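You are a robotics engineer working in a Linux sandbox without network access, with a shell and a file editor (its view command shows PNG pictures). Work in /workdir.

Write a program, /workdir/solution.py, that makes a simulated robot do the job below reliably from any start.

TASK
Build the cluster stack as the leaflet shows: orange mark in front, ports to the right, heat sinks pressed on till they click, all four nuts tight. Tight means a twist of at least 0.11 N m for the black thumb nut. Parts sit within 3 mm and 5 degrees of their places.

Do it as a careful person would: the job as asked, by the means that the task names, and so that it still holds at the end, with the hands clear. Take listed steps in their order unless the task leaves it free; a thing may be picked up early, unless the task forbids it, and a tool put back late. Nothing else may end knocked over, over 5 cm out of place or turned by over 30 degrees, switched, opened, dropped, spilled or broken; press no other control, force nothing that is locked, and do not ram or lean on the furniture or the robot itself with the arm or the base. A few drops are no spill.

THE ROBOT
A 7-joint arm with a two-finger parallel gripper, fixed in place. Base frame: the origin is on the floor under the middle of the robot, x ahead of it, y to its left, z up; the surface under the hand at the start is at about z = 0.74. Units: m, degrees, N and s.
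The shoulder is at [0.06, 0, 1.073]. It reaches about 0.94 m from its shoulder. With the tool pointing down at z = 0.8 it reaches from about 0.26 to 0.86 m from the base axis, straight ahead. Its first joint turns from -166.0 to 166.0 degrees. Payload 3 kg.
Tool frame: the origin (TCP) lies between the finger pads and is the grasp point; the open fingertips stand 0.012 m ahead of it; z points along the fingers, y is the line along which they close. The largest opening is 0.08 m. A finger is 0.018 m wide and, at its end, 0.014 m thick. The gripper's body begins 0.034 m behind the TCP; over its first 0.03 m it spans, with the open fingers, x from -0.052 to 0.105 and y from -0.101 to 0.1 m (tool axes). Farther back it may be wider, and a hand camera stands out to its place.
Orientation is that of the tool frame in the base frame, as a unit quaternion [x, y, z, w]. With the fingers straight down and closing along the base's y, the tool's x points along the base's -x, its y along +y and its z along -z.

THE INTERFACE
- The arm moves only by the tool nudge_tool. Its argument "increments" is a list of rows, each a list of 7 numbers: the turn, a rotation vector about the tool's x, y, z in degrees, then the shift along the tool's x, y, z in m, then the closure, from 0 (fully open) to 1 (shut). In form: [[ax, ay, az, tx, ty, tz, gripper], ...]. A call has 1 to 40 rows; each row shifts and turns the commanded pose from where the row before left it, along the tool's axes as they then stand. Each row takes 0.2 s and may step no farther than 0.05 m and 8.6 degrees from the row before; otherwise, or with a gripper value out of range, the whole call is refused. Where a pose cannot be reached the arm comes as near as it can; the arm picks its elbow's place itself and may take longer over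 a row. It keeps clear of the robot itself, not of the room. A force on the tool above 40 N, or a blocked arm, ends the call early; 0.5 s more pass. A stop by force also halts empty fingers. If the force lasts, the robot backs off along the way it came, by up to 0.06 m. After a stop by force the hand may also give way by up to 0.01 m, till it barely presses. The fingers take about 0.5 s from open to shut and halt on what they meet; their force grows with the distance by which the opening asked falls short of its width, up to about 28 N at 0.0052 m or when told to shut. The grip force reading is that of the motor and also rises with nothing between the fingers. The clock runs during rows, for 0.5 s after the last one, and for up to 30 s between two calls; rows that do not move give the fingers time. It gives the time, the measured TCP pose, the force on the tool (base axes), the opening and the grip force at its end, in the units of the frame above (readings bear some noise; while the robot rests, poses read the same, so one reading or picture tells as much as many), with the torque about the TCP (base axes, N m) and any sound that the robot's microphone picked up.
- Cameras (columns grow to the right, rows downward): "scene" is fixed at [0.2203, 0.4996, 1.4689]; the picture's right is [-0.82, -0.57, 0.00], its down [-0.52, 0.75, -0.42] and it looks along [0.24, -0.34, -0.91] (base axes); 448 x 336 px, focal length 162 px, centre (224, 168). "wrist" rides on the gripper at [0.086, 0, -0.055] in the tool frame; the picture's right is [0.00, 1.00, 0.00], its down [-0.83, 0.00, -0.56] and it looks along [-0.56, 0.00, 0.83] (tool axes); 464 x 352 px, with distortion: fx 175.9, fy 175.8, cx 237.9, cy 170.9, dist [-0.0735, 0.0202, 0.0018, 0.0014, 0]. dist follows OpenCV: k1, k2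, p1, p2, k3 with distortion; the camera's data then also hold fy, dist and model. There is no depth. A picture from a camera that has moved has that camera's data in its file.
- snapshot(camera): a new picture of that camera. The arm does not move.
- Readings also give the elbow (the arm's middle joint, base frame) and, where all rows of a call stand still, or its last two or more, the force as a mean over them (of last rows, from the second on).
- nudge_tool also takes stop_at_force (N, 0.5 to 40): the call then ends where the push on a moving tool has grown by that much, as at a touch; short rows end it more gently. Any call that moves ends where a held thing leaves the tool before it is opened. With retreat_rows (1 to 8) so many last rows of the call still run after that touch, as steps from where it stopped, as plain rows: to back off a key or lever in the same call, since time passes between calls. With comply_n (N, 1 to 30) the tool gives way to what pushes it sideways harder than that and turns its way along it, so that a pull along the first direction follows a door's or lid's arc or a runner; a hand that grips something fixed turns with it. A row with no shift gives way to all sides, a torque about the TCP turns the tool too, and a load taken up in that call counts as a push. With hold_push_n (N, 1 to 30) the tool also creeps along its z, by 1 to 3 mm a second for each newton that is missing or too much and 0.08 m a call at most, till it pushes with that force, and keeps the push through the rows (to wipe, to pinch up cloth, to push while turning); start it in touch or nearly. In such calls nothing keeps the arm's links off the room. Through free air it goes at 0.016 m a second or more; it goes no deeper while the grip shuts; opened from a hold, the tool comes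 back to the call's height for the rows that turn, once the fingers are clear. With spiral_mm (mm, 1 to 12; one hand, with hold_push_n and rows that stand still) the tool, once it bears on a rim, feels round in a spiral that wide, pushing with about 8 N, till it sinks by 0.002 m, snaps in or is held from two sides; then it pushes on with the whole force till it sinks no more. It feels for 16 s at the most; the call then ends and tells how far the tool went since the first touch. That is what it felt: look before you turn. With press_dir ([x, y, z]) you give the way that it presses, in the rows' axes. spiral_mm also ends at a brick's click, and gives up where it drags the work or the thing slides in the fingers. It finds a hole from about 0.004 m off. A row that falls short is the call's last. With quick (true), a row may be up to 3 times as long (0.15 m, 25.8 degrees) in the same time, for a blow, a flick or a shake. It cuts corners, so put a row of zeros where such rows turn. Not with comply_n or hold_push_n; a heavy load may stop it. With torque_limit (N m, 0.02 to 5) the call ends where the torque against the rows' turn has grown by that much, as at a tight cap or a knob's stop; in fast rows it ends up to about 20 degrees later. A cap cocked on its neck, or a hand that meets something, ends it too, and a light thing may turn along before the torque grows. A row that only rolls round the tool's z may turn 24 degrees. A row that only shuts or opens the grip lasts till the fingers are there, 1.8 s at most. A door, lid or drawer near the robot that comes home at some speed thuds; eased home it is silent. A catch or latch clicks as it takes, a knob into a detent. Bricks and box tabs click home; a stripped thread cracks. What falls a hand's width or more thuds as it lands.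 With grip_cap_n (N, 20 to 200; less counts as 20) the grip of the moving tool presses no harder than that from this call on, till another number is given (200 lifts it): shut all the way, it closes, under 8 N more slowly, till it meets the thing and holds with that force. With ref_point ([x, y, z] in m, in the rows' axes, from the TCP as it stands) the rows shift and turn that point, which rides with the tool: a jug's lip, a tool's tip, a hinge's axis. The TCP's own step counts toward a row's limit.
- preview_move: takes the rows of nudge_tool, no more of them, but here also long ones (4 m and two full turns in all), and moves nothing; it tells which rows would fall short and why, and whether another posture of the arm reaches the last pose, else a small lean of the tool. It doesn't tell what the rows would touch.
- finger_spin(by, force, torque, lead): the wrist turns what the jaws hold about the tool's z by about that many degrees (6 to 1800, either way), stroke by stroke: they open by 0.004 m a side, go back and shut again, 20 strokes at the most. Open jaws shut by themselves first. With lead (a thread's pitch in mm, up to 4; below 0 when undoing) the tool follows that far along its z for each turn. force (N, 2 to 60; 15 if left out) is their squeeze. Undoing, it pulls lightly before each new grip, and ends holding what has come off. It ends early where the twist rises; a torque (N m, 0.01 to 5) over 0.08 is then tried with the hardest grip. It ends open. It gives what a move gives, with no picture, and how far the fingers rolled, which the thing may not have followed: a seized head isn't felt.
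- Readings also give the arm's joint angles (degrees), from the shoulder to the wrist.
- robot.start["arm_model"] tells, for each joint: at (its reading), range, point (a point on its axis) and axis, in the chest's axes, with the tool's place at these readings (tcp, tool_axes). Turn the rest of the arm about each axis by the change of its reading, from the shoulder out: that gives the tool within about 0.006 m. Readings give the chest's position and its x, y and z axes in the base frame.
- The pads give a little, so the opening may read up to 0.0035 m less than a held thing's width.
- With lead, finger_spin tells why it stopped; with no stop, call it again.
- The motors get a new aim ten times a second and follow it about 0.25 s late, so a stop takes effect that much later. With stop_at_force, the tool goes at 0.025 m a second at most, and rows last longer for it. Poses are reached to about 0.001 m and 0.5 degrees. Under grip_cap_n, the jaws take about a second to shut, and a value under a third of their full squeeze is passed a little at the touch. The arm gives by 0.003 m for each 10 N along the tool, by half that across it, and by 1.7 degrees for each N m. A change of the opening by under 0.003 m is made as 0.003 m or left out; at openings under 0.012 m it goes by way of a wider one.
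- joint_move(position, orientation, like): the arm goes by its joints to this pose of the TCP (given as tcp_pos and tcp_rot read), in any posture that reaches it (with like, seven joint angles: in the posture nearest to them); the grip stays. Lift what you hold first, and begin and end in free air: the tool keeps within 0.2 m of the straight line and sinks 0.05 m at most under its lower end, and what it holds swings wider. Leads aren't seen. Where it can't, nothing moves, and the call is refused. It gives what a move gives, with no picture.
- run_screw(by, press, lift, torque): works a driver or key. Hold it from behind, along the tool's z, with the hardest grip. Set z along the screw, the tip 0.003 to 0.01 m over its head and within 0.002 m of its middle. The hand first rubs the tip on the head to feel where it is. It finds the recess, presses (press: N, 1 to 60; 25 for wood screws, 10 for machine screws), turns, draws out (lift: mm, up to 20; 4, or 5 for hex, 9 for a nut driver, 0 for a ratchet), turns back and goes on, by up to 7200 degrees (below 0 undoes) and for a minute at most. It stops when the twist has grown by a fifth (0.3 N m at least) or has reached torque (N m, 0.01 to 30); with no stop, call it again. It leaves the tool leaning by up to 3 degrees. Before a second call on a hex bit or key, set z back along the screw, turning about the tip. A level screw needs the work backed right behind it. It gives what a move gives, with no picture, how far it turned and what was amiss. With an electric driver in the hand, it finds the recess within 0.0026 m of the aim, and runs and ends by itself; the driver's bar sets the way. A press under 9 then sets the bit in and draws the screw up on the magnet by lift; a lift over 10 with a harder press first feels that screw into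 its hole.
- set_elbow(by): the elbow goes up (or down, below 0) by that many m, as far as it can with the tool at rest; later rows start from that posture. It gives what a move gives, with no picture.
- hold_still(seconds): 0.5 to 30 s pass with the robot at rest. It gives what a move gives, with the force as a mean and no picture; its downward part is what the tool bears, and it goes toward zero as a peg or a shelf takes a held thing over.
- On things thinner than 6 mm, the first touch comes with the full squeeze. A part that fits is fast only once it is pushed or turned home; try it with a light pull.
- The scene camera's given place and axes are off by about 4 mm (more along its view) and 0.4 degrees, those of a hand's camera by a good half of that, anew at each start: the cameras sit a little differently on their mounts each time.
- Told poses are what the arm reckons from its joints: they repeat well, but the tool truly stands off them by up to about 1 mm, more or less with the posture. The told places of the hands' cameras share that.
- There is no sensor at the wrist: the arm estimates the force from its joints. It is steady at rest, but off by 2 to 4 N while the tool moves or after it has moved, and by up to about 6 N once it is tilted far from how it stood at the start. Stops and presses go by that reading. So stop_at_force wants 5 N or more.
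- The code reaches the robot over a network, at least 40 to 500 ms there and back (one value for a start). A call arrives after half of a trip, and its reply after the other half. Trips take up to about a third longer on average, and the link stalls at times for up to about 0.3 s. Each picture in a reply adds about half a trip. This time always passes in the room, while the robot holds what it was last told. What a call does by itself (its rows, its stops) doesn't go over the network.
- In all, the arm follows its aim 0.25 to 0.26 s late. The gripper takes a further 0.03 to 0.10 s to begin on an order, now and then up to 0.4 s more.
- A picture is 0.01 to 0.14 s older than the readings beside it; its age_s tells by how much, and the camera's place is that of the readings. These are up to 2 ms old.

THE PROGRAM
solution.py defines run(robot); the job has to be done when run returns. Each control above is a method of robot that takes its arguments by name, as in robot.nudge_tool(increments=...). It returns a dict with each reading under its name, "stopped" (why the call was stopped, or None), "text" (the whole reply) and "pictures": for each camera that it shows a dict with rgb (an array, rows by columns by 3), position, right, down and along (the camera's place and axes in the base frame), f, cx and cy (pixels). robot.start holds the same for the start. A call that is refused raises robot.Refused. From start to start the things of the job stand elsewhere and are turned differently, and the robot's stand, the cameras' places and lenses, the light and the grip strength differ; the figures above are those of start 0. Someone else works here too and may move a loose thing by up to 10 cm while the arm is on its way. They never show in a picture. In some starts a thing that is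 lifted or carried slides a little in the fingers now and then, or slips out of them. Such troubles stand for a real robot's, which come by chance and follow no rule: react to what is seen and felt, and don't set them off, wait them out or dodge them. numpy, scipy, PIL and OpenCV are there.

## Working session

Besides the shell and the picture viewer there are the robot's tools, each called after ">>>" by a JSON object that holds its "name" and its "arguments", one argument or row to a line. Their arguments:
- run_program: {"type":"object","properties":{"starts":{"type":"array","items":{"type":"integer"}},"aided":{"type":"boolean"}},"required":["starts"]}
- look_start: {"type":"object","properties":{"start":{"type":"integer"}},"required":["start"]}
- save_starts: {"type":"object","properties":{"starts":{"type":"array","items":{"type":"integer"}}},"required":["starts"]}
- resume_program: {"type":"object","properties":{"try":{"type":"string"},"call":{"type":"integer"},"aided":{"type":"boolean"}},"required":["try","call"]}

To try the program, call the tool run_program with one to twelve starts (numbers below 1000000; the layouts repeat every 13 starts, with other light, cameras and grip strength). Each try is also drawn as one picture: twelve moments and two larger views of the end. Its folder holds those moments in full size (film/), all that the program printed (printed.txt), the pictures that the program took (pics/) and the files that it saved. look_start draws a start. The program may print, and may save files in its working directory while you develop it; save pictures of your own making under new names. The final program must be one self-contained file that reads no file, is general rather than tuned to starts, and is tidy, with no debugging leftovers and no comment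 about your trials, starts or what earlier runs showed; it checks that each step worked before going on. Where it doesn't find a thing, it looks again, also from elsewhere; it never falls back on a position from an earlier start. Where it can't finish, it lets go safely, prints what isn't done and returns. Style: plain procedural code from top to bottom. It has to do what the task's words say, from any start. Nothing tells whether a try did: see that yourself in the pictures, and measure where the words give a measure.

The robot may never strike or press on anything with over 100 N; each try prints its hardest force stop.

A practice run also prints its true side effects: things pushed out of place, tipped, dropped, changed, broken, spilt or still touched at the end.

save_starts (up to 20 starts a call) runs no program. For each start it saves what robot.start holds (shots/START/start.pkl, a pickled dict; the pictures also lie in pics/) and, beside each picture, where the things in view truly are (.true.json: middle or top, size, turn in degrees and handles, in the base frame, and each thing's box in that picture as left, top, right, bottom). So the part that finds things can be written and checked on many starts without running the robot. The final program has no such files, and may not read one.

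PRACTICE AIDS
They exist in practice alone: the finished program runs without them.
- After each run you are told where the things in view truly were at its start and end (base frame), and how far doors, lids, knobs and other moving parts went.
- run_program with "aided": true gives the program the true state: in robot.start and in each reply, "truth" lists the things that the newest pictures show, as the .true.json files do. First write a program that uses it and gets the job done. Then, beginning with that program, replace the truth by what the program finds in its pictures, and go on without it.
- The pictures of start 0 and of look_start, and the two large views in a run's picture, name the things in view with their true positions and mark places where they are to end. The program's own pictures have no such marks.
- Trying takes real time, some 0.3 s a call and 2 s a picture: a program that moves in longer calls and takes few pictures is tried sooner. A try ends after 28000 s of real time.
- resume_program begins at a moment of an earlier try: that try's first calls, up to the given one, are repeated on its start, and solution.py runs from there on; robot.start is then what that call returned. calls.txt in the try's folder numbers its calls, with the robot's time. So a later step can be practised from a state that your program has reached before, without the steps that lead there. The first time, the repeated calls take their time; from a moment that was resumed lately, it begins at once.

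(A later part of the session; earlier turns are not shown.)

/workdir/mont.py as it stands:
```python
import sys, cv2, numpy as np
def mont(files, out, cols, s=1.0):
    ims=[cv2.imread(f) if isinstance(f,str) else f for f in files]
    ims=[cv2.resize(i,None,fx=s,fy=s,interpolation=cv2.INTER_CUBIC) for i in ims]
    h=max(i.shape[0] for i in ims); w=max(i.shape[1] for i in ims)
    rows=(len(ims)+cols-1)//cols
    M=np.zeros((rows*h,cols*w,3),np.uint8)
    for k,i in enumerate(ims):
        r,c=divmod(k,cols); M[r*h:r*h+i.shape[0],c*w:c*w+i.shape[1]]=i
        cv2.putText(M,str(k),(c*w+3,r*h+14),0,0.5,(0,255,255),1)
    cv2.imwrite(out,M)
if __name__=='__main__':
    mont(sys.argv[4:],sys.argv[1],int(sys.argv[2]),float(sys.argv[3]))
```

```bash
cd /workdir; python3 - <<'E'
import pickle,cv2,mont,numpy as np
np.set_printoptions(precision=1,suppress=True)
P=pickle.load(open('runs/005_start2/pics.pkl','rb'))
for k,p in enumerate(P):
    t=p['tcp']; bl=[x['centre'] for x in p['truth'] if x['name'].startswith('blue')]
    print(k,p['tag'],1000*(t['tcp_pos']-p['cmd'][0]),t['joint angles'],bl,[x for x in t if x not in('stopped','text','t','tcp_pos','tcp_rot','ft_force','ft_torque','width','grip_force','joint angles','elbow','chest position','chest axes')], t['t'])
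ims=[p['rgb'][:,:,::-1].copy() for p in P]
mont.mont([ims[i] for i in(0,1,16,17,18,20)],'v/a.png',3,1.5)
E
```

```text
0 base [-0.8 -0.5  0.3] [65.4, 23.3, -7.3, 121.7, 4.8, 35.2, -0.4] [[0.238, 0.57, 0.749]] ["joints allow a turn about the tool's z of"] 3.9
1 base [-1.2 -0.4 -0.4] [61.9, 45.3, -5.8, 80.1, 4.7, 85.0, -0.2] [[0.238, 0.57, 0.749]] ["joints allow a turn about the tool's z of"] 6.1
2 base [-0.9 -0.9  0.3] [57.5, 23.1, 0.2, 121.7, -0.5, 35.0, -42.2] [[0.238, 0.57, 0.749]] ["joints allow a turn about the tool's z of"] 8.9
3 base [-0.5 -0.2  0.3] [68.8, 39.9, -4.6, 90.5, -14.3, 75.4, -28.3] [[0.238, 0.57, 0.749]] ["joints allow a turn about the tool's z of"] 11.0
4 base [0.1 0.2 0.4] [49.5, 23.9, 8.0, 120.7, -5.8, 35.5, -83.7] [[0.238, 0.57, 0.749]] ["joints allow a turn about the tool's z of"] 13.8
5 base [-0.3 -0.2  0.5] [71.6, 28.0, -3.7, 113.0, -35.5, 52.6, -51.5] [[0.238, 0.57, 0.749]] ["joints allow a turn about the tool's z of"] 16.1
6 base [-0.1 -0.6  0.1] [57.4, 23.3, 0.2, 121.4, 0.1, 35.2, -42.4] [[0.238, 0.57, 0.749]] ["joints allow a turn about the tool's z of"] 18.9
7 base [-0.4  0.6  0.7] [68.9, 39.9, -4.7, 90.4, -14.3, 75.4, -28.7] [[0.238, 0.57, 0.749]] ["joints allow a turn about the tool's z of"] 21.2
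8 base [ 0.2 -0.1  1.2] [64.0, 23.2, -6.0, 121.5, 3.9, 35.4, 0.6] [[0.238, 0.57, 0.749]] ["joints allow a turn about the tool's z of"] 24.2
9 base [-0.8  0.6  1. ] [62.2, 45.3, -6.3, 80.0, 5.1, 85.0, -0.5] [[0.238, 0.57, 0.749]] ["joints allow a turn about the tool's z of"] 26.3
10 base [-0.4  0.5  1.3] [72.5, 24.0, -14.1, 121.1, 10.2, 35.9, 41.4] [[0.238, 0.57, 0.749]] ["joints allow a turn about the tool's z of"] 29.1
11 base [-0.1  0.4  0. ] [57.2, 38.8, -8.6, 92.7, 24.5, 74.8, 27.3] [[0.238, 0.57, 0.749]] ["joints allow a turn about the tool's z of"] 31.4
12 base [-0.6  0.3  1.1] [80.3, 25.5, -21.8, 120.3, 15.8, 36.7, 82.8] [[0.238, 0.57, 0.749]] ["joints allow a turn about the tool's z of"] 34.2
13 base [-1.   0.9  0.6] [56.6, 26.9, -9.0, 115.3, 44.9, 52.0, 50.8] [[0.238, 0.57, 0.749]] ["joints allow a turn about the tool's z of"] 36.4
14 base [-0.3  0.6  0.8] [73.1, 24.2, -14.8, 121.0, 10.5, 35.9, 40.9] [[0.238, 0.57, 0.749]] ["joints allow a turn about the tool's z of"] 39.3
15 base [-0.2  0.   0.3] [56.2, 38.6, -7.5, 92.9, 24.1, 74.6, 27.4] [[0.238, 0.57, 0.749]] ["joints allow a turn about the tool's z of"] 41.6
16 side [-0.7  0.9  0.8] [71.6, 22.0, -13.6, 146.5, -4.3, -22.8, 10.2] [[0.238, 0.57, 0.749]] ["joints allow a turn about the tool's z of"] 46.5
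17 top [-0.  0.  0.] [51.4, 34.9, 5.7, 103.9, -4.8, 41.7, 12.7] [[0.238, 0.57, 0.749]] ["joints allow a turn about the tool's z of"] 51.7
18 top [-0.2 -0.2  0.6] [47.9, 28.7, 16.8, 116.3, -13.6, 37.0, -63.0] [[0.238, 0.57, 0.749]] ["joints allow a turn about the tool's z of"] 58.7
19 top [-0.8 -0.1  0.6] [51.7, 34.7, 5.5, 104.1, -4.6, 41.6, 12.5] [[0.238, 0.57, 0.749]] ["joints allow a turn about the tool's z of"] 65.4
20 top [-0.2  0.6  0.9] [54.8, 24.1, -3.6, 122.4, 2.7, 33.4, 92.1] [[0.238, 0.57, 0.749]] ["joints allow a turn about the tool's z of"] 72.0
21 green [-0.8  0.   0.3] [32.4, 36.3, 3.8, 112.8, -4.3, 31.1, 2.8] [[0.238, 0.57, 0.749]] ["joints allow a turn about the tool's z of"] 79.7
22 green [-0.2 -0.1  0.9] [33.6, 44.1, 2.9, 97.6, -3.1, 38.4, 1.9] [[0.238, 0.57, 0.749]] ["joints allow a turn about the tool's z of"] 84.4
23 green [-1.1  0.9 -0.1] [25.3, 39.4, 14.6, 108.7, -16.3, 34.0, -56.2] [[0.238, 0.57, 0.749]] ["joints allow a turn about the tool's z of"] 90.6
24 green [-0.5 -0.2  0.5] [39.3, 38.3, -6.5, 109.2, 7.6, 32.9, 61.5] [[0.238, 0.57, 0.749]] ["joints allow a turn about the tool's z of"] 98.6
25 green [-1.1  0.4  0.2] [32.8, 54.6, 5.0, 74.9, -4.2, 75.9, 2.4] [[0.238, 0.57, 0.749]] ["joints allow a turn about the tool's z of"] 105.0
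26 blue [-0.9  0.3  0.5] [55.1, 29.3, 17.7, 116.6, -14.1, 36.3, 9.5] [[0.238, 0.57, 0.749]] ["joints allow a turn about the tool's z of"] 112.6
27 blue [0.1 1.1 0.8] [58.2, 43.9, 15.5, 100.3, -16.9, 38.3, 10.4] [[0.25, 0.644, 0.749]] ["joints allow a turn about the tool's z of"] 117.1
28 blue [-0.4  0.9  0.5] [49.6, 40.9, 26.7, 110.6, -30.5, 35.7, -46.5] [[0.25, 0.644, 0.749]] ["joints allow a turn about the tool's z of"] 123.4
29 blue [-0.6  0.7  0.3] [62.7, 30.0, 6.6, 113.5, -5.1, 36.6, 69.8] [[0.25, 0.644, 0.749]] ["joints allow a turn about the tool's z of"] 131.1
30 blue [-0.2  0.6  0.2] [58.7, 48.1, 18.7, 80.5, -13.0, 79.0, 7.6] [[0.25, 0.644, 0.749]] ["joints allow a turn about the tool's z of"] 136.9
31 hs [-0.5  0.4  0.6] [36.7, 39.4, 10.0, 97.2, -9.3, 44.3, 5.8] [[0.25, 0.644, 0.749]] ["joints allow a turn about the tool's z of"] 142.4
32 hs [-0.3  0.3  0.6] [38.7, 55.5, 9.1, 76.5, -10.1, 48.7, 5.2] [[0.25, 0.644, 0.749]] ["joints allow a turn about the tool's z of"] 146.9
33 hs [-0.7  0.1 -0.4] [30.8, 43.6, 21.1, 92.6, -19.6, 47.5, -55.4] [[0.25, 0.644, 0.749]] ["joints allow a turn about the tool's z of"] 152.9
34 hs [-0.4  0.8  1. ] [44.8, 47.2, -2.6, 91.7, 2.8, 41.0, 65.4] [[0.25, 0.644, 0.749]] ["joints allow a turn about the tool's z of"] 160.6
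35 hs [-2.4 -0.9 10.6] [40.8, 80.7, 17.8, 25.9, -16.7, 99.5, 3.5] [[0.25, 0.644, 0.749]] ['out of reach, approached as far as the arm can', "joints allow a turn about the tool's z of"] 168.0
36 nut [-2.3 -0.1 10.2] [23.6, 15.8, 20.2, 137.0, -11.7, 28.5, 8.7] [[0.25, 0.644, 0.749]] ["joints allow a turn about the tool's z of"] 173.8
37 nut [-2.4 -0.6 10.4] [25.3, 23.4, 19.2, 124.7, -13.9, 33.7, 9.9] [[0.25, 0.644, 0.749]] ["joints allow a turn about the tool's z of"] 178.2
38 nut [-2.2 -0.3 10.6] [15.0, 19.9, 32.4, 133.7, -21.1, 30.8, -50.6] [[0.25, 0.644, 0.749]] ["joints allow a turn about the tool's z of"] 184.0
39 nut [-2.6 -0.9  9.6] [28.2, 25.2, 11.1, 132.9, -12.6, 22.8, 75.2] [[0.25, 0.644, 0.749]] ["joints allow a turn about the tool's z of"] 191.8
40 nut [-3.  -0.1 10.4] [23.5, 31.9, 23.4, 108.5, -12.4, 67.5, 9.3] [[0.25, 0.644, 0.749]] ["joints allow a turn about the tool's z of"] 198.1
41 sp [-2.  -0.1 10.9] [47.3, 54.8, 25.6, 81.6, -27.4, 49.7, 14.6] [[0.25, 0.644, 0.749]] ["joints allow a turn about the tool's z of"] 203.8
42 sp [-1.4  0.1 10.8] [54.1, 67.9, 23.8, 55.1, -25.3, 61.1, 9.6] [[0.25, 0.644, 0.749]] ["joints allow a turn about the tool's z of"] 208.5
43 sp [-1.5  0.5 11. ] [45.7, 60.8, 34.4, 75.2, -37.0, 55.2, -49.2] [[0.25, 0.644, 0.749]] ["joints allow a turn about the tool's z of"] 214.9
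44 sp [-2.2  0.6 10.8] [53.9, 49.3, 13.8, 78.3, -13.2, 53.9, 74.0] [[0.25, 0.644, 0.749]] ["joints allow a turn about the tool's z of"] 222.6
45 sp [ 10.3 -14.8  81.4] [60.7, 74.9, 15.8, 26.2, -11.8, 95.2, 27.9] [[0.25, 0.644, 0.749]] ['out of reach, approached as far as the arm can', "joints allow a turn about the tool's z of"] 227.8
46 fing [-65.2 -32.7  72.1] [61.2, 8.5, 4.9, 123.6, -72.2, 28.7, 96.7] [[0.25, 0.644, 0.749]] ['mean force', "joints allow a turn about the tool's z of"] 233.5
47 fing [-65.2 -32.7  72.1] [61.2, 8.5, 4.9, 123.6, -72.2, 28.7, 96.7] [[0.25, 0.644, 0.749]] ['mean force', "joints allow a turn about the tool's z of"] 235.3
48 fing [-65.2 -32.7  72.1] [61.2, 8.5, 4.9, 123.6, -72.2, 28.7, 96.7] [[0.25, 0.644, 0.749]] ['mean force', "joints allow a turn about the tool's z of"] 237.1
49 fing [-65.2 -32.7  72.1] [61.2, 8.5, 4.9, 123.6, -72.2, 28.7, 96.7] [[0.25, 0.644, 0.749]] ['mean force', "joints allow a turn about the tool's z of"] 238.8
50 fing [-65.2 -32.7  72.1] [61.2, 8.5, 4.9, 123.6, -72.2, 28.7, 96.7] [[0.25, 0.644, 0.749]] ['mean force', "joints allow a turn about the tool's z of"] 240.6
51 fing [-65.2 -32.7  72.1] [61.2, 8.5, 4.9, 123.6, -72.2, 28.7, 96.7] [[0.25, 0.644, 0.749]] ['mean force', "joints allow a turn about the tool's z of"] 242.3
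```

View /workdir/v/a.png

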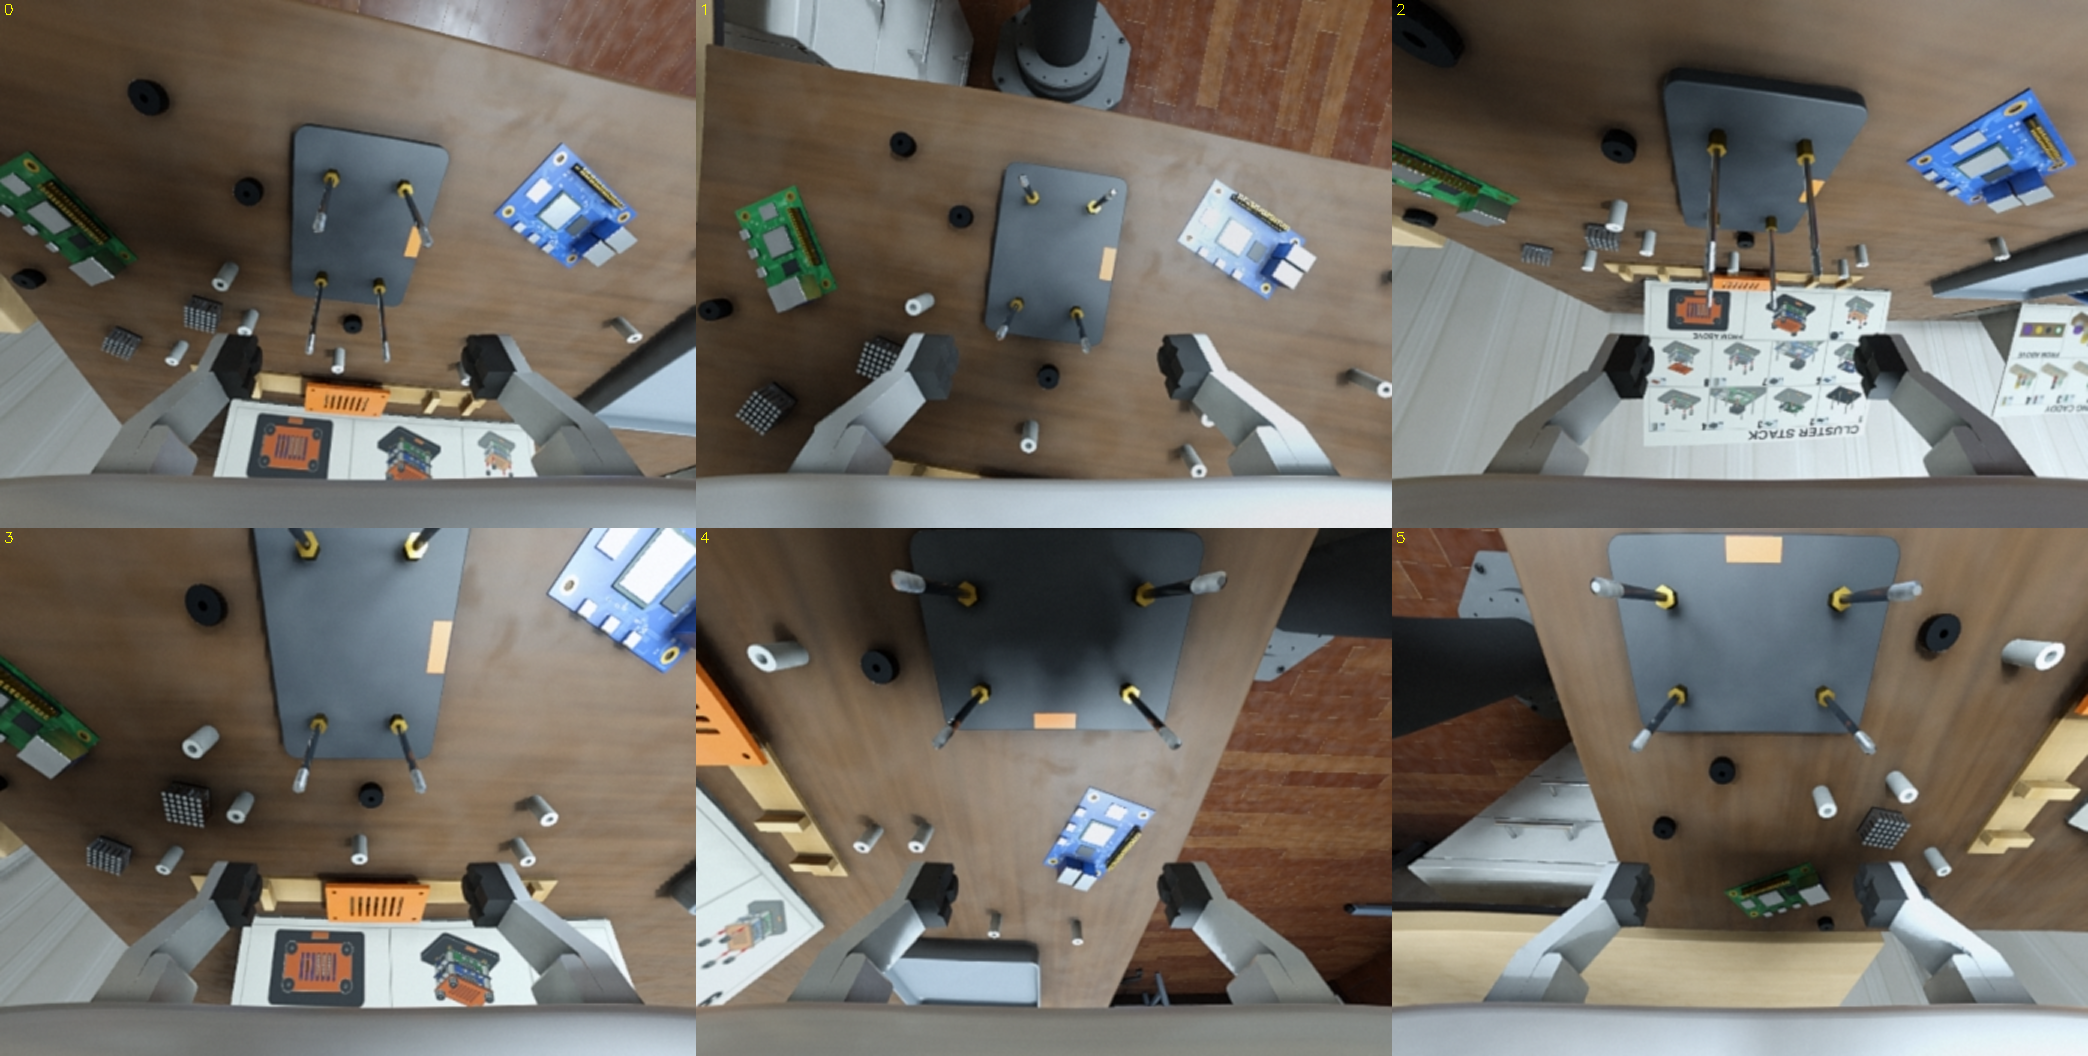

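```bash
cd /workdir; python3 - <<'E'
import pickle,cv2,mont,numpy as np
P=pickle.load(open('runs/005_start2/pics.pkl','rb'))
ims=[p['rgb'][:,:,::-1].copy() for p in P]
def crop(k,X,r=70,s=4):
    p=P[k]; C=np.c_[p['right'],p['down'],p['along']]; q=C.T@(np.array(X)-p['position']); u=q[:2]/q[2]*p['f']+[p['cx'],p['cy']]
    return cv2.resize(cv2.getRectSubPix(ims[k],(2*r,2*r),tuple(map(float,u))),None,fx=s,fy=s,interpolation=cv2.INTER_CUBIC)
g=[0.552,0.361,0.745]
L=[crop(k,g,100,3) for k in(22,23,24)]+[crop(k,[0.25,0.644,0.745],100,3) for k in(27,28,29)]
mont.mont(L,'v/a.png',3,1)
L=[crop(k,[0.534,0.482,0.748],40,5) for k in(31,32,33,34)]+[crop(k,[0.417,0.355,0.745],40,5) for k in(37,39)]+[crop(k,[0.343,0.664,0.751],40,5) for k in(42,44)]
L+=[cv2.resize(ims[k][200:300,188:288],None,fx=4,fy=4,interpolation=cv2.INTER_CUBIC) for k in(48,49,51)]+[cv2.resize(ims[46][200:300,110:210],None,fx=4,fy=4,interpolation=cv2.INTER_CUBIC)]
L=[np.uint8(255*(i/255.)**0.7) for i in L]
mont.mont(L,'v/b.png',4,1)
E
```

```text
(no output)
```

View /workdir/v/a.png

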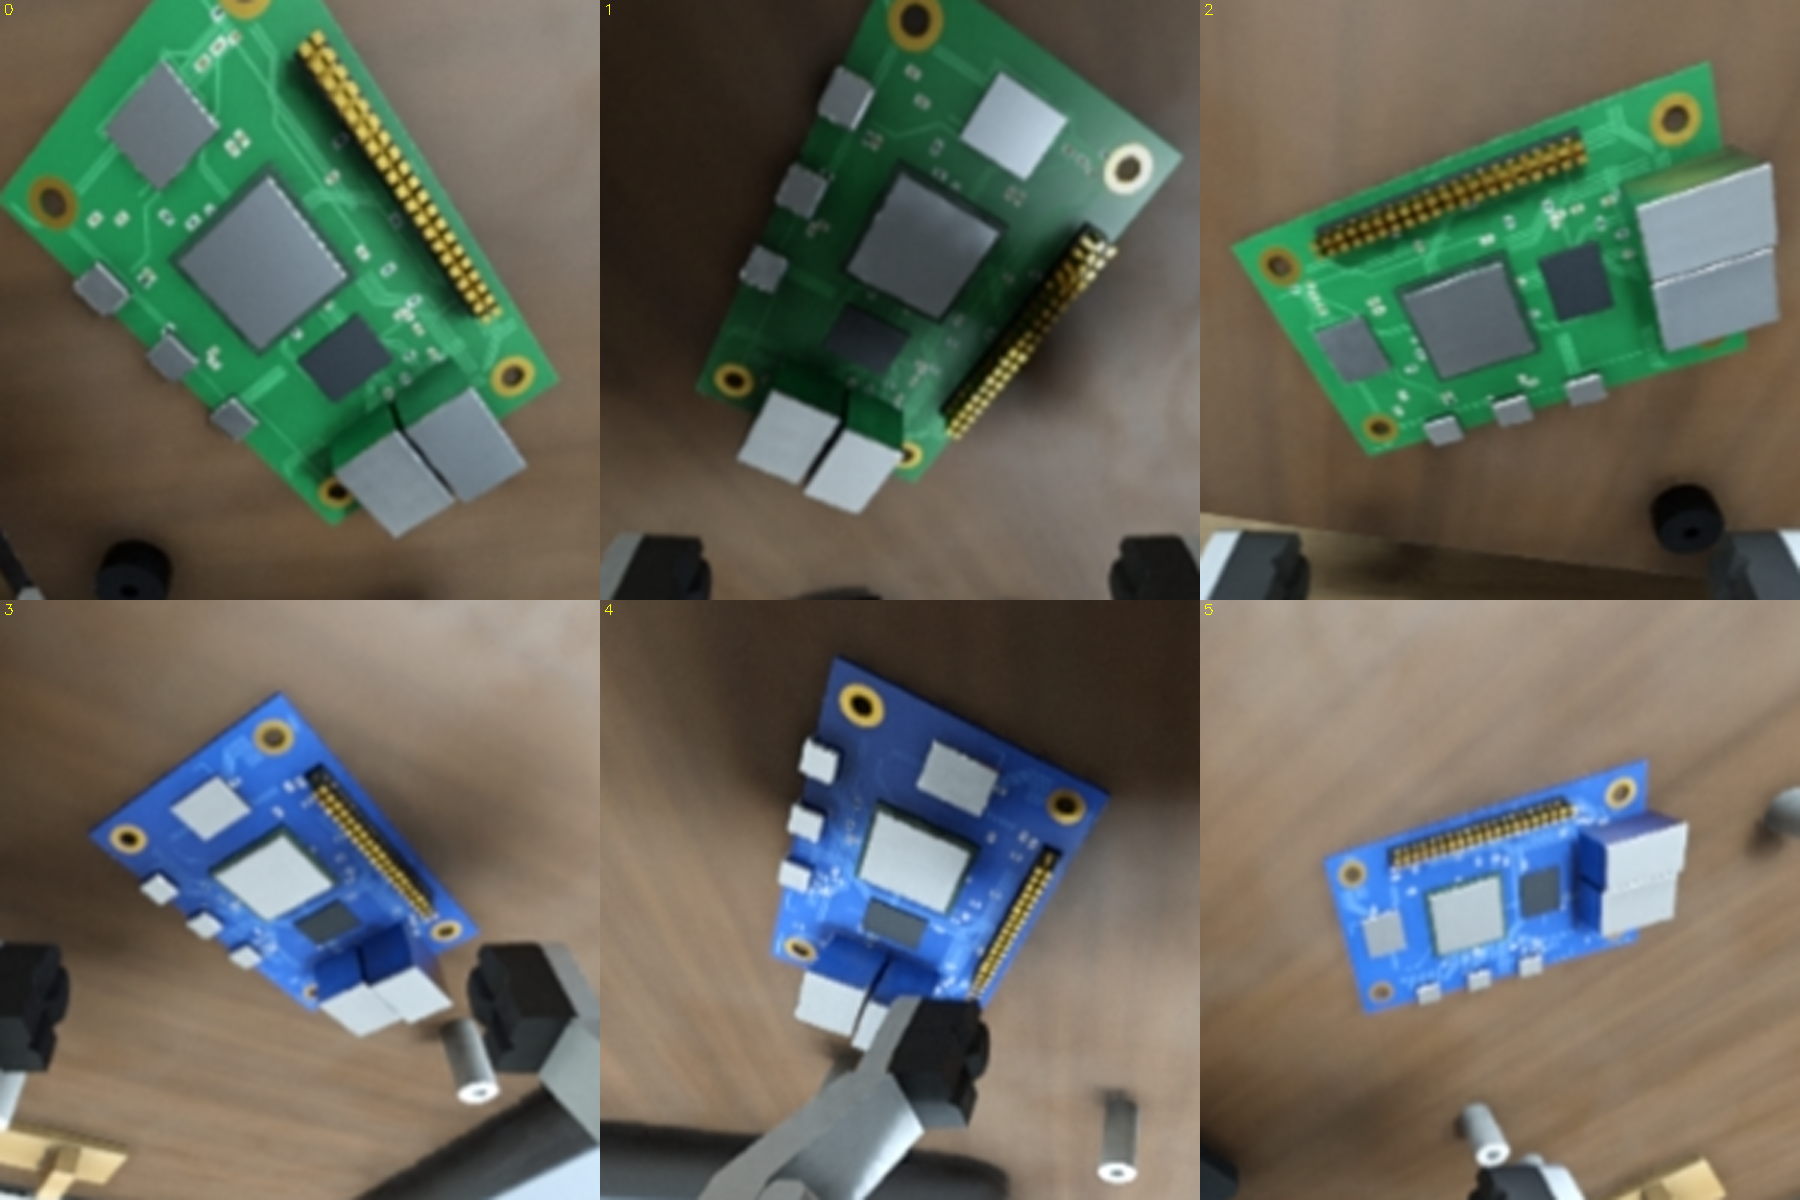

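View /workdir/v/b.png

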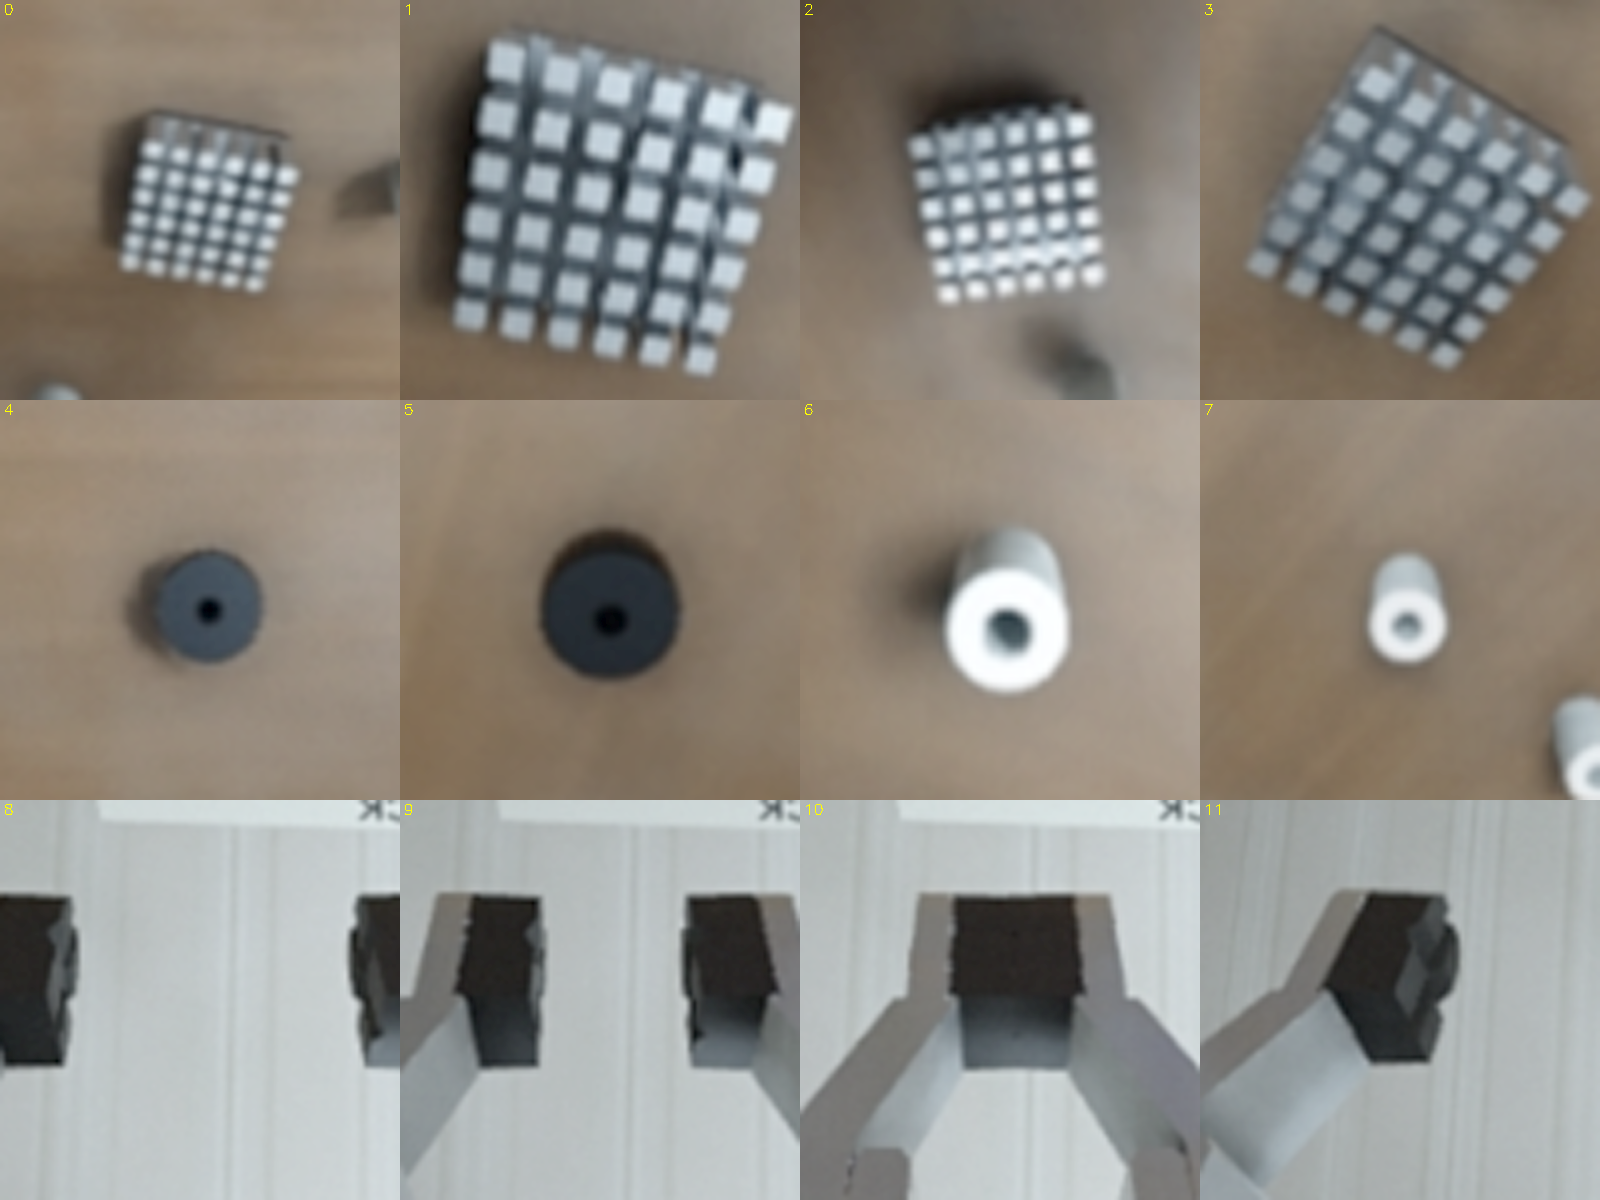

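```bash
cd /workdir; cat > vis0.py <<'E'
import numpy as np, cv2, pickle
from scipy.spatial.transform import Rotation as Ro
from scipy.ndimage import map_coordinates
from scipy.optimize import least_squares
np.set_printoptions(precision=2,suppress=True,linewidth=200)
def campose(p,cal):
    C=np.c_[p['right'],p['down'],p['along']]; U,_,V=np.linalg.svd(C); C=U@V
    return p['position']+C@cal[:3], C@Ro.from_rotvec(cal[3:6]).as_matrix()
def proj(p,X,cal):
    o,C=campose(p,cal); q=(np.asarray(X)-o)@C; x=q[...,0]/q[...,2]; y=q[...,1]/q[...,2]
    k1,k2,p1,p2,_=p['dist']; r=x*x+y*y
    e=np.r_[cal[6:],np.zeros(5)]
    k1=k1+e[3]
    d=1+k1*r+k2*r*r
    u=x*d+2*p1*x*y+p2*(r+2*x*x); v=y*d+p1*(r+2*y*y)+2*p2*x*y
    return np.stack([p['f']*(1+e[0])*u+p['cx']+e[1],p['fy']*(1+e[0])*v+p['cy']+e[2]],-1)
def samp(im,uv):
    uv=np.float32(uv); sh=uv.shape[:-1]; m=uv.reshape(-1,2); n=len(m); W=1000; m=np.r_[m,np.zeros((-n%W,2),np.float32)].reshape(-1,W,2)
    o=cv2.remap(np.float32(im),m,None,cv2.INTER_CUBIC,borderMode=cv2.BORDER_REPLICATE); return o.reshape(-1,*im.shape[2:])[:n].reshape(sh+im.shape[2:])
def rz(a): return Ro.from_euler('z',a,degrees=True).as_matrix()
def ortho(p,cal,c,R,hx,hy,res):
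    xs=np.arange(-hx,hx+1e-9,res); ys=np.arange(hy,-hy-1e-9,-res); X,Y=np.meshgrid(xs,ys)
    return np.clip(samp(p['rgb'],proj(p,np.array(c)+np.stack([X,Y,0*X],-1)@R.T,cal)),0,255).astype(np.uint8)
def circle(p,cal,c,radii,chan,rng=0.005):
    res=0.0002; h=rng+max(r for r,_ in radii)+0.002
    n=int(h/res); h=n*res
    O=ortho(p,cal,c,np.eye(3),h,h,res).astype(np.float32)@np.float32(chan)
    m=int((max(r for r,_ in radii)+0.0015)/res); y,x=np.mgrid[-m:m+1,-m:m+1]*res; rr=np.hypot(x,y)
    K=0
    for r,s in radii:
        k=-s*(rr-r)*np.exp(-(rr-r)**2/2/0.0005**2); k-=np.abs(k)*k.sum()/np.abs(k).sum(); K=K+k
    M=cv2.matchTemplate(O,np.float32(K),cv2.TM_CCOEFF_NORMED); j,i=np.unravel_index(M.argmax(),M.shape)
    if not(0<i<M.shape[1]-1 and 0<j<M.shape[0]-1): return None,0
    di=.5*(M[j,i-1]-M[j,i+1])/(M[j,i-1]-2*M[j,i]+M[j,i+1]); dj=.5*(M[j-1,i]-M[j+1,i])/(M[j-1,i]-2*M[j,i]+M[j+1,i])
    X=np.array(c)+[(i+di+m-n)*res,-(j+dj+m-n)*res,0]
    return proj(p,X,cal),M.max()
E
cat > ba.py <<'E'
from vis0 import *
import sys
P=pickle.load(open('runs/005_start2/pics.pkl','rb'))[:46]
pts=[]
for c,yaw,ch,ks in(([0.552,0.361],76,[1,-1,0],range(46)),([0.238,0.57],114,[1,0,-1],range(27)),([0.25,0.644],111,[1,0,-1],range(27,46))):
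    for sx in(-1,1):
        for sy in(-1,1): pts.append((np.r_[c,0.7416]+rz(yaw)@[sx*0.039-0.001,sy*0.023,0],[(0.0044,1),(0.0023,-1)],ch,ks))
for c in([0.343,0.664],[0.602,0.5],[0.373,0.698],[0.503,0.511],[0.477,0.464],[0.469,0.601],[0.217,0.724]): pts.append((np.r_[c,0.762],[(0.006,1),(0.0024,-1)],[1,1,1],range(46)))
for sx in(-1,1):
    for sy in(-1,1): pts.append((np.r_[0.505,0.663,0.76]+rz(-44)@[sx*0.039,sy*0.023,0],[(0.0023,-1)],[1,1,0],range(46)))
X=np.array([p[0] for p in pts]); cal=np.zeros(10)
for it in range(3):
    obs=[]
    for i,(c,rad,ch,ks) in enumerate(pts):
        for k in ks:
            o,C=campose(P[k],cal); d=X[i]-o
            if np.linalg.norm(d)>0.22 or (d@C)[2]<0.04 or -d[2]/np.linalg.norm(d)<0.5: continue
            u=proj(P[k],X[i],cal)
            if not(12<u[0]<452 and 12<u[1]<280): continue
            u,s=circle(P[k],cal,X[i],rad,ch,0.005 if it==0 else 0.002)
            if s>0.35: obs.append((k,i,u))
    for nc in((6,) if it<2 else (10,9,6,8)):
        def mk(x):
            c=np.zeros(10); 
            if nc==8: c[:6]=x[:6]; c[7:9]=-0.5
            else: c[:nc]=x[:nc]
            return c
        def f(x):
            c=mk(x); Y=x[10:].reshape(-1,3)
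            U={k:proj(P[k],Y,c) for k in set(o[0] for o in obs)}
            return np.r_[np.concatenate([U[k][i]-u for k,i,u in obs]),(Y-X).ravel()*10,x[:10]*1e-3]
        r=least_squares(f,np.r_[cal,X.ravel()],loss='soft_l1',f_scale=0.5,x_scale='jac')
        c=mk(r.x); e=np.linalg.norm(r.fun[:2*len(obs)].reshape(-1,2),axis=1)
        print(it,nc,len(obs),'cal',c[:3]*1000,np.degrees(c[3:6]),c[6:]*[100,1,1,100],'med',np.median(e),r.cost)
    cal=c; X=r.x[10:].reshape(-1,3)
for i in range(len(X)): print(i,X[i]*1000,sum(o[1]==i for o in obs))
for b in(0,4,8,19): print([round(1000*np.linalg.norm(X[b+i]-X[b+j]),2) for i,j in((0,1),(2,3),(0,2),(1,3))])
pickle.dump((cal,X,obs),open('ba2.pkl','wb'))
E=r.fun[:2*len(obs)].reshape(-1,2)
for k in range(46):
    m=[j for j,o in enumerate(obs) if o[0]==k and e[j]<3]
    if len(m)>2: print(k,len(m),E[m].mean(0),E[m].std(0),end=' | ')
E
time python3 ba.py
```

```text
0 6 67 cal [-1.54 -0.63  1.81] [ 0.09 -0.09 -0.01] [0. 0. 0. 0.] med 0.2307153097413413 2.2490223962052043
1 6 68 cal [-1.51 -0.58  1.74] [ 0.09 -0.1  -0.02] [0. 0. 0. 0.] med 0.229689558095642 2.333569496109863
2 10 68 cal [-1.74 -0.78  1.75] [ 0.27 -0.11 -0.01] [ 0.04 -0.39 -0.72  0.09] med 0.19323562652337578 1.8300555105186431
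2 9 68 cal [-1.73 -0.82  1.87] [ 0.24 -0.13 -0.  ] [ 0.02 -0.44 -0.71  0.  ] med 0.20162160747636726 1.8790386146140257
2 6 68 cal [-1.52 -0.59  1.74] [ 0.09 -0.1  -0.02] [0. 0. 0. 0.] med 0.22752931257233883 2.3139083115192847
2 8 68 cal [-1.74 -0.78  1.86] [ 0.19 -0.15 -0.01] [ 0.  -0.5 -0.5  0. ] med 0.20156580315033712 1.8953913821311543
0 [564.57 316.38 740.72] 3
1 [521.03 327.06 742.09] 1
2 [582.98 391.8  741.12] 1
3 [540.51 402.57 740.85] 2
4 [275.28 542.81 741.6 ] 0
5 [233.26 524.1  741.6 ] 0
6 [243.56 614.07 741.6 ] 0
7 [201.53 595.36 741.6 ] 0
8 [285.93 613.92 741.07] 3
9 [244.93 597.77 741.35] 2
10 [257.94 686.69 741.09] 1
11 [214.91 671.23 741.6 ] 0
12 [343.7  663.66 760.61] 5
13 [602.12 499.43 760.86] 5
14 [373.6  697.55 760.64] 5
15 [503.11 510.37 760.61] 12
16 [476.7  463.46 760.78] 18
17 [469.75 600.79 760.65] 6
18 [217.78 723.96 759.94] 2
19 [461.46 674.07 759.73] 2
20 [492.92 706.64 760.  ] 0
21 [517.08 619.36 760.  ] 0
22 [549.03 652.45 760.  ] 0
[np.float64(44.86), np.float64(43.81), np.float64(77.64), np.float64(77.99)]
[np.float64(46.0), np.float64(46.0), np.float64(78.0), np.float64(78.0)]
[np.float64(44.07), np.float64(45.72), np.float64(77.97), np.float64(79.36)]
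[np.float64(45.29), np.float64(46.0), np.float64(78.02), np.float64(78.0)]
4 3 [-0.22  0.37] [0.12 0.19] | 17 3 [-0.15 -0.01] [0.09 0.11] | 19 3 [0.08 0.06] [0.11 0.05] | 20 3 [ 0.1  -0.01] [0.1  0.06] | 31 4 [-0.02 -0.06] [0.07 0.06] | 33 3 [-0.06 -0.07] [0.04 0.1 ] | 34 3 [0.03 0.2 ] [0.24 0.05] | 35 4 [ 0.08 -0.23] [0.09 0.08] | 42 4 [ 0.04 -0.08] [0.03 0.08] | 44 4 [0.03 0.07] [0.07 0.13] | 45 3 [-0.11 -0.13] [0.3  0.06] | 
real	0m7.843s
user	0m12.688s
sys	0m0.126s
```

```bash
cd /workdir; cat > o.py <<'E'
from vis0 import *
import mont
P=pickle.load(open('runs/005_start2/pics.pkl','rb')); cal,X,_=pickle.load(open('ba2.pkl','rb'))
def grid(im,hx,hy,res,st=10):
    im=np.ascontiguousarray(im[:,:,::-1]); im=np.uint8(255*(im/255.)**0.8)
    for x in range(-int(hx*1000)//st*st+st,int(hx*1000)+1,st):
        u=int(round((x/1000+hx)/res)); im[::4,min(u,im.shape[1]-1)]=(0,0,255); cv2.putText(im,str(x),(u+2,im.shape[0]-4),0,0.4,(255,255,255),1)
    for y in range(-int(hy*1000)//st*st+st,int(hy*1000)+1,st):
        v=int(round((hy-y/1000)/res)); im[min(v,im.shape[0]-1),::4]=(0,0,255); cv2.putText(im,str(y),(2,v-2),0,0.4,(255,255,255),1)
    return im
if __name__=='__main__':
    c=X[:4].mean(0); c[2]=0.741
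    L=[grid(ortho(P[k],cal,c,rz(76.3),0.056,0.036,0.000125),0.056,0.036,0.000125) for k in(23,24)]
    L+=[grid(ortho(P[k],cal,[0.369,0.493,0.749],rz(-133),0.075,0.055,0.000167),0.075,0.055,0.000167) for k in(1,18)]
    mont.mont(L,'v/a.png',2,1)
E
python3 o.py
```

```text
(no output)
```

View /workdir/v/a.png

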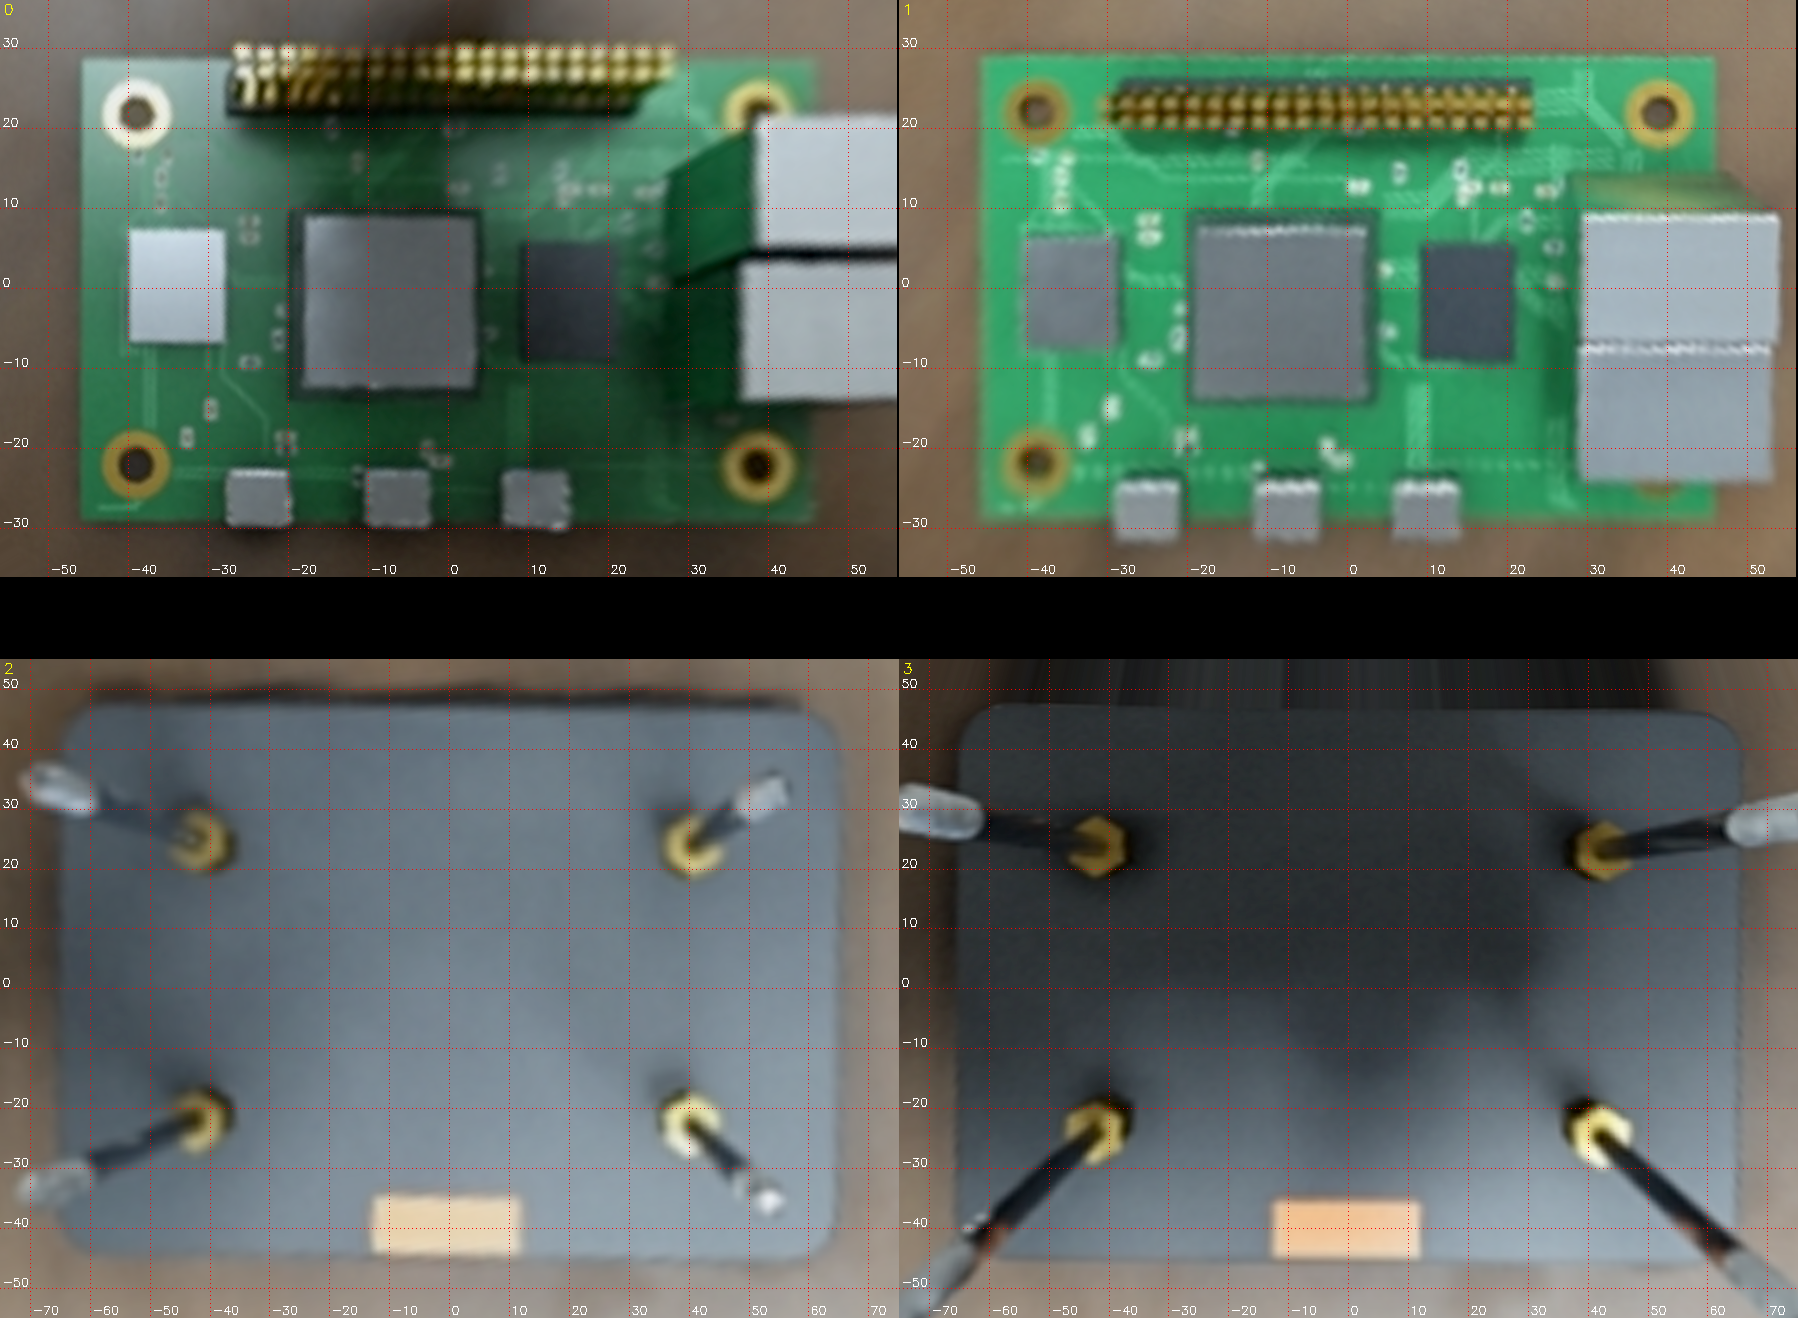

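```bash
cd /workdir; cat > o2.py <<'E'
from o import *
b=np.array([0.3685,0.4925,0.739]); Rb=rz(-133)
L=[]
for k,sx,sy in((16,1,1),(16,1,-1),(0,1,1),(4,1,-1),(4,1,1),(12,-1,1),(18,1,1),(20,1,-1)):
    c=b+Rb@[sx*.039,sy*.022,0.045]; o,C=campose(P[k],cal); d=o-c; d[2]=0; d/=np.linalg.norm(d)
    R=np.c_[np.cross([0,0,1],d),[0,0,1],d]
    L.append(grid(ortho(P[k],cal,c,R,0.011,0.046,0.0001),0.011,0.046,0.0001,5))
mont.mont(L,'v/a.png',8,1)
E
python3 o2.py
```

```text
(no output)
```

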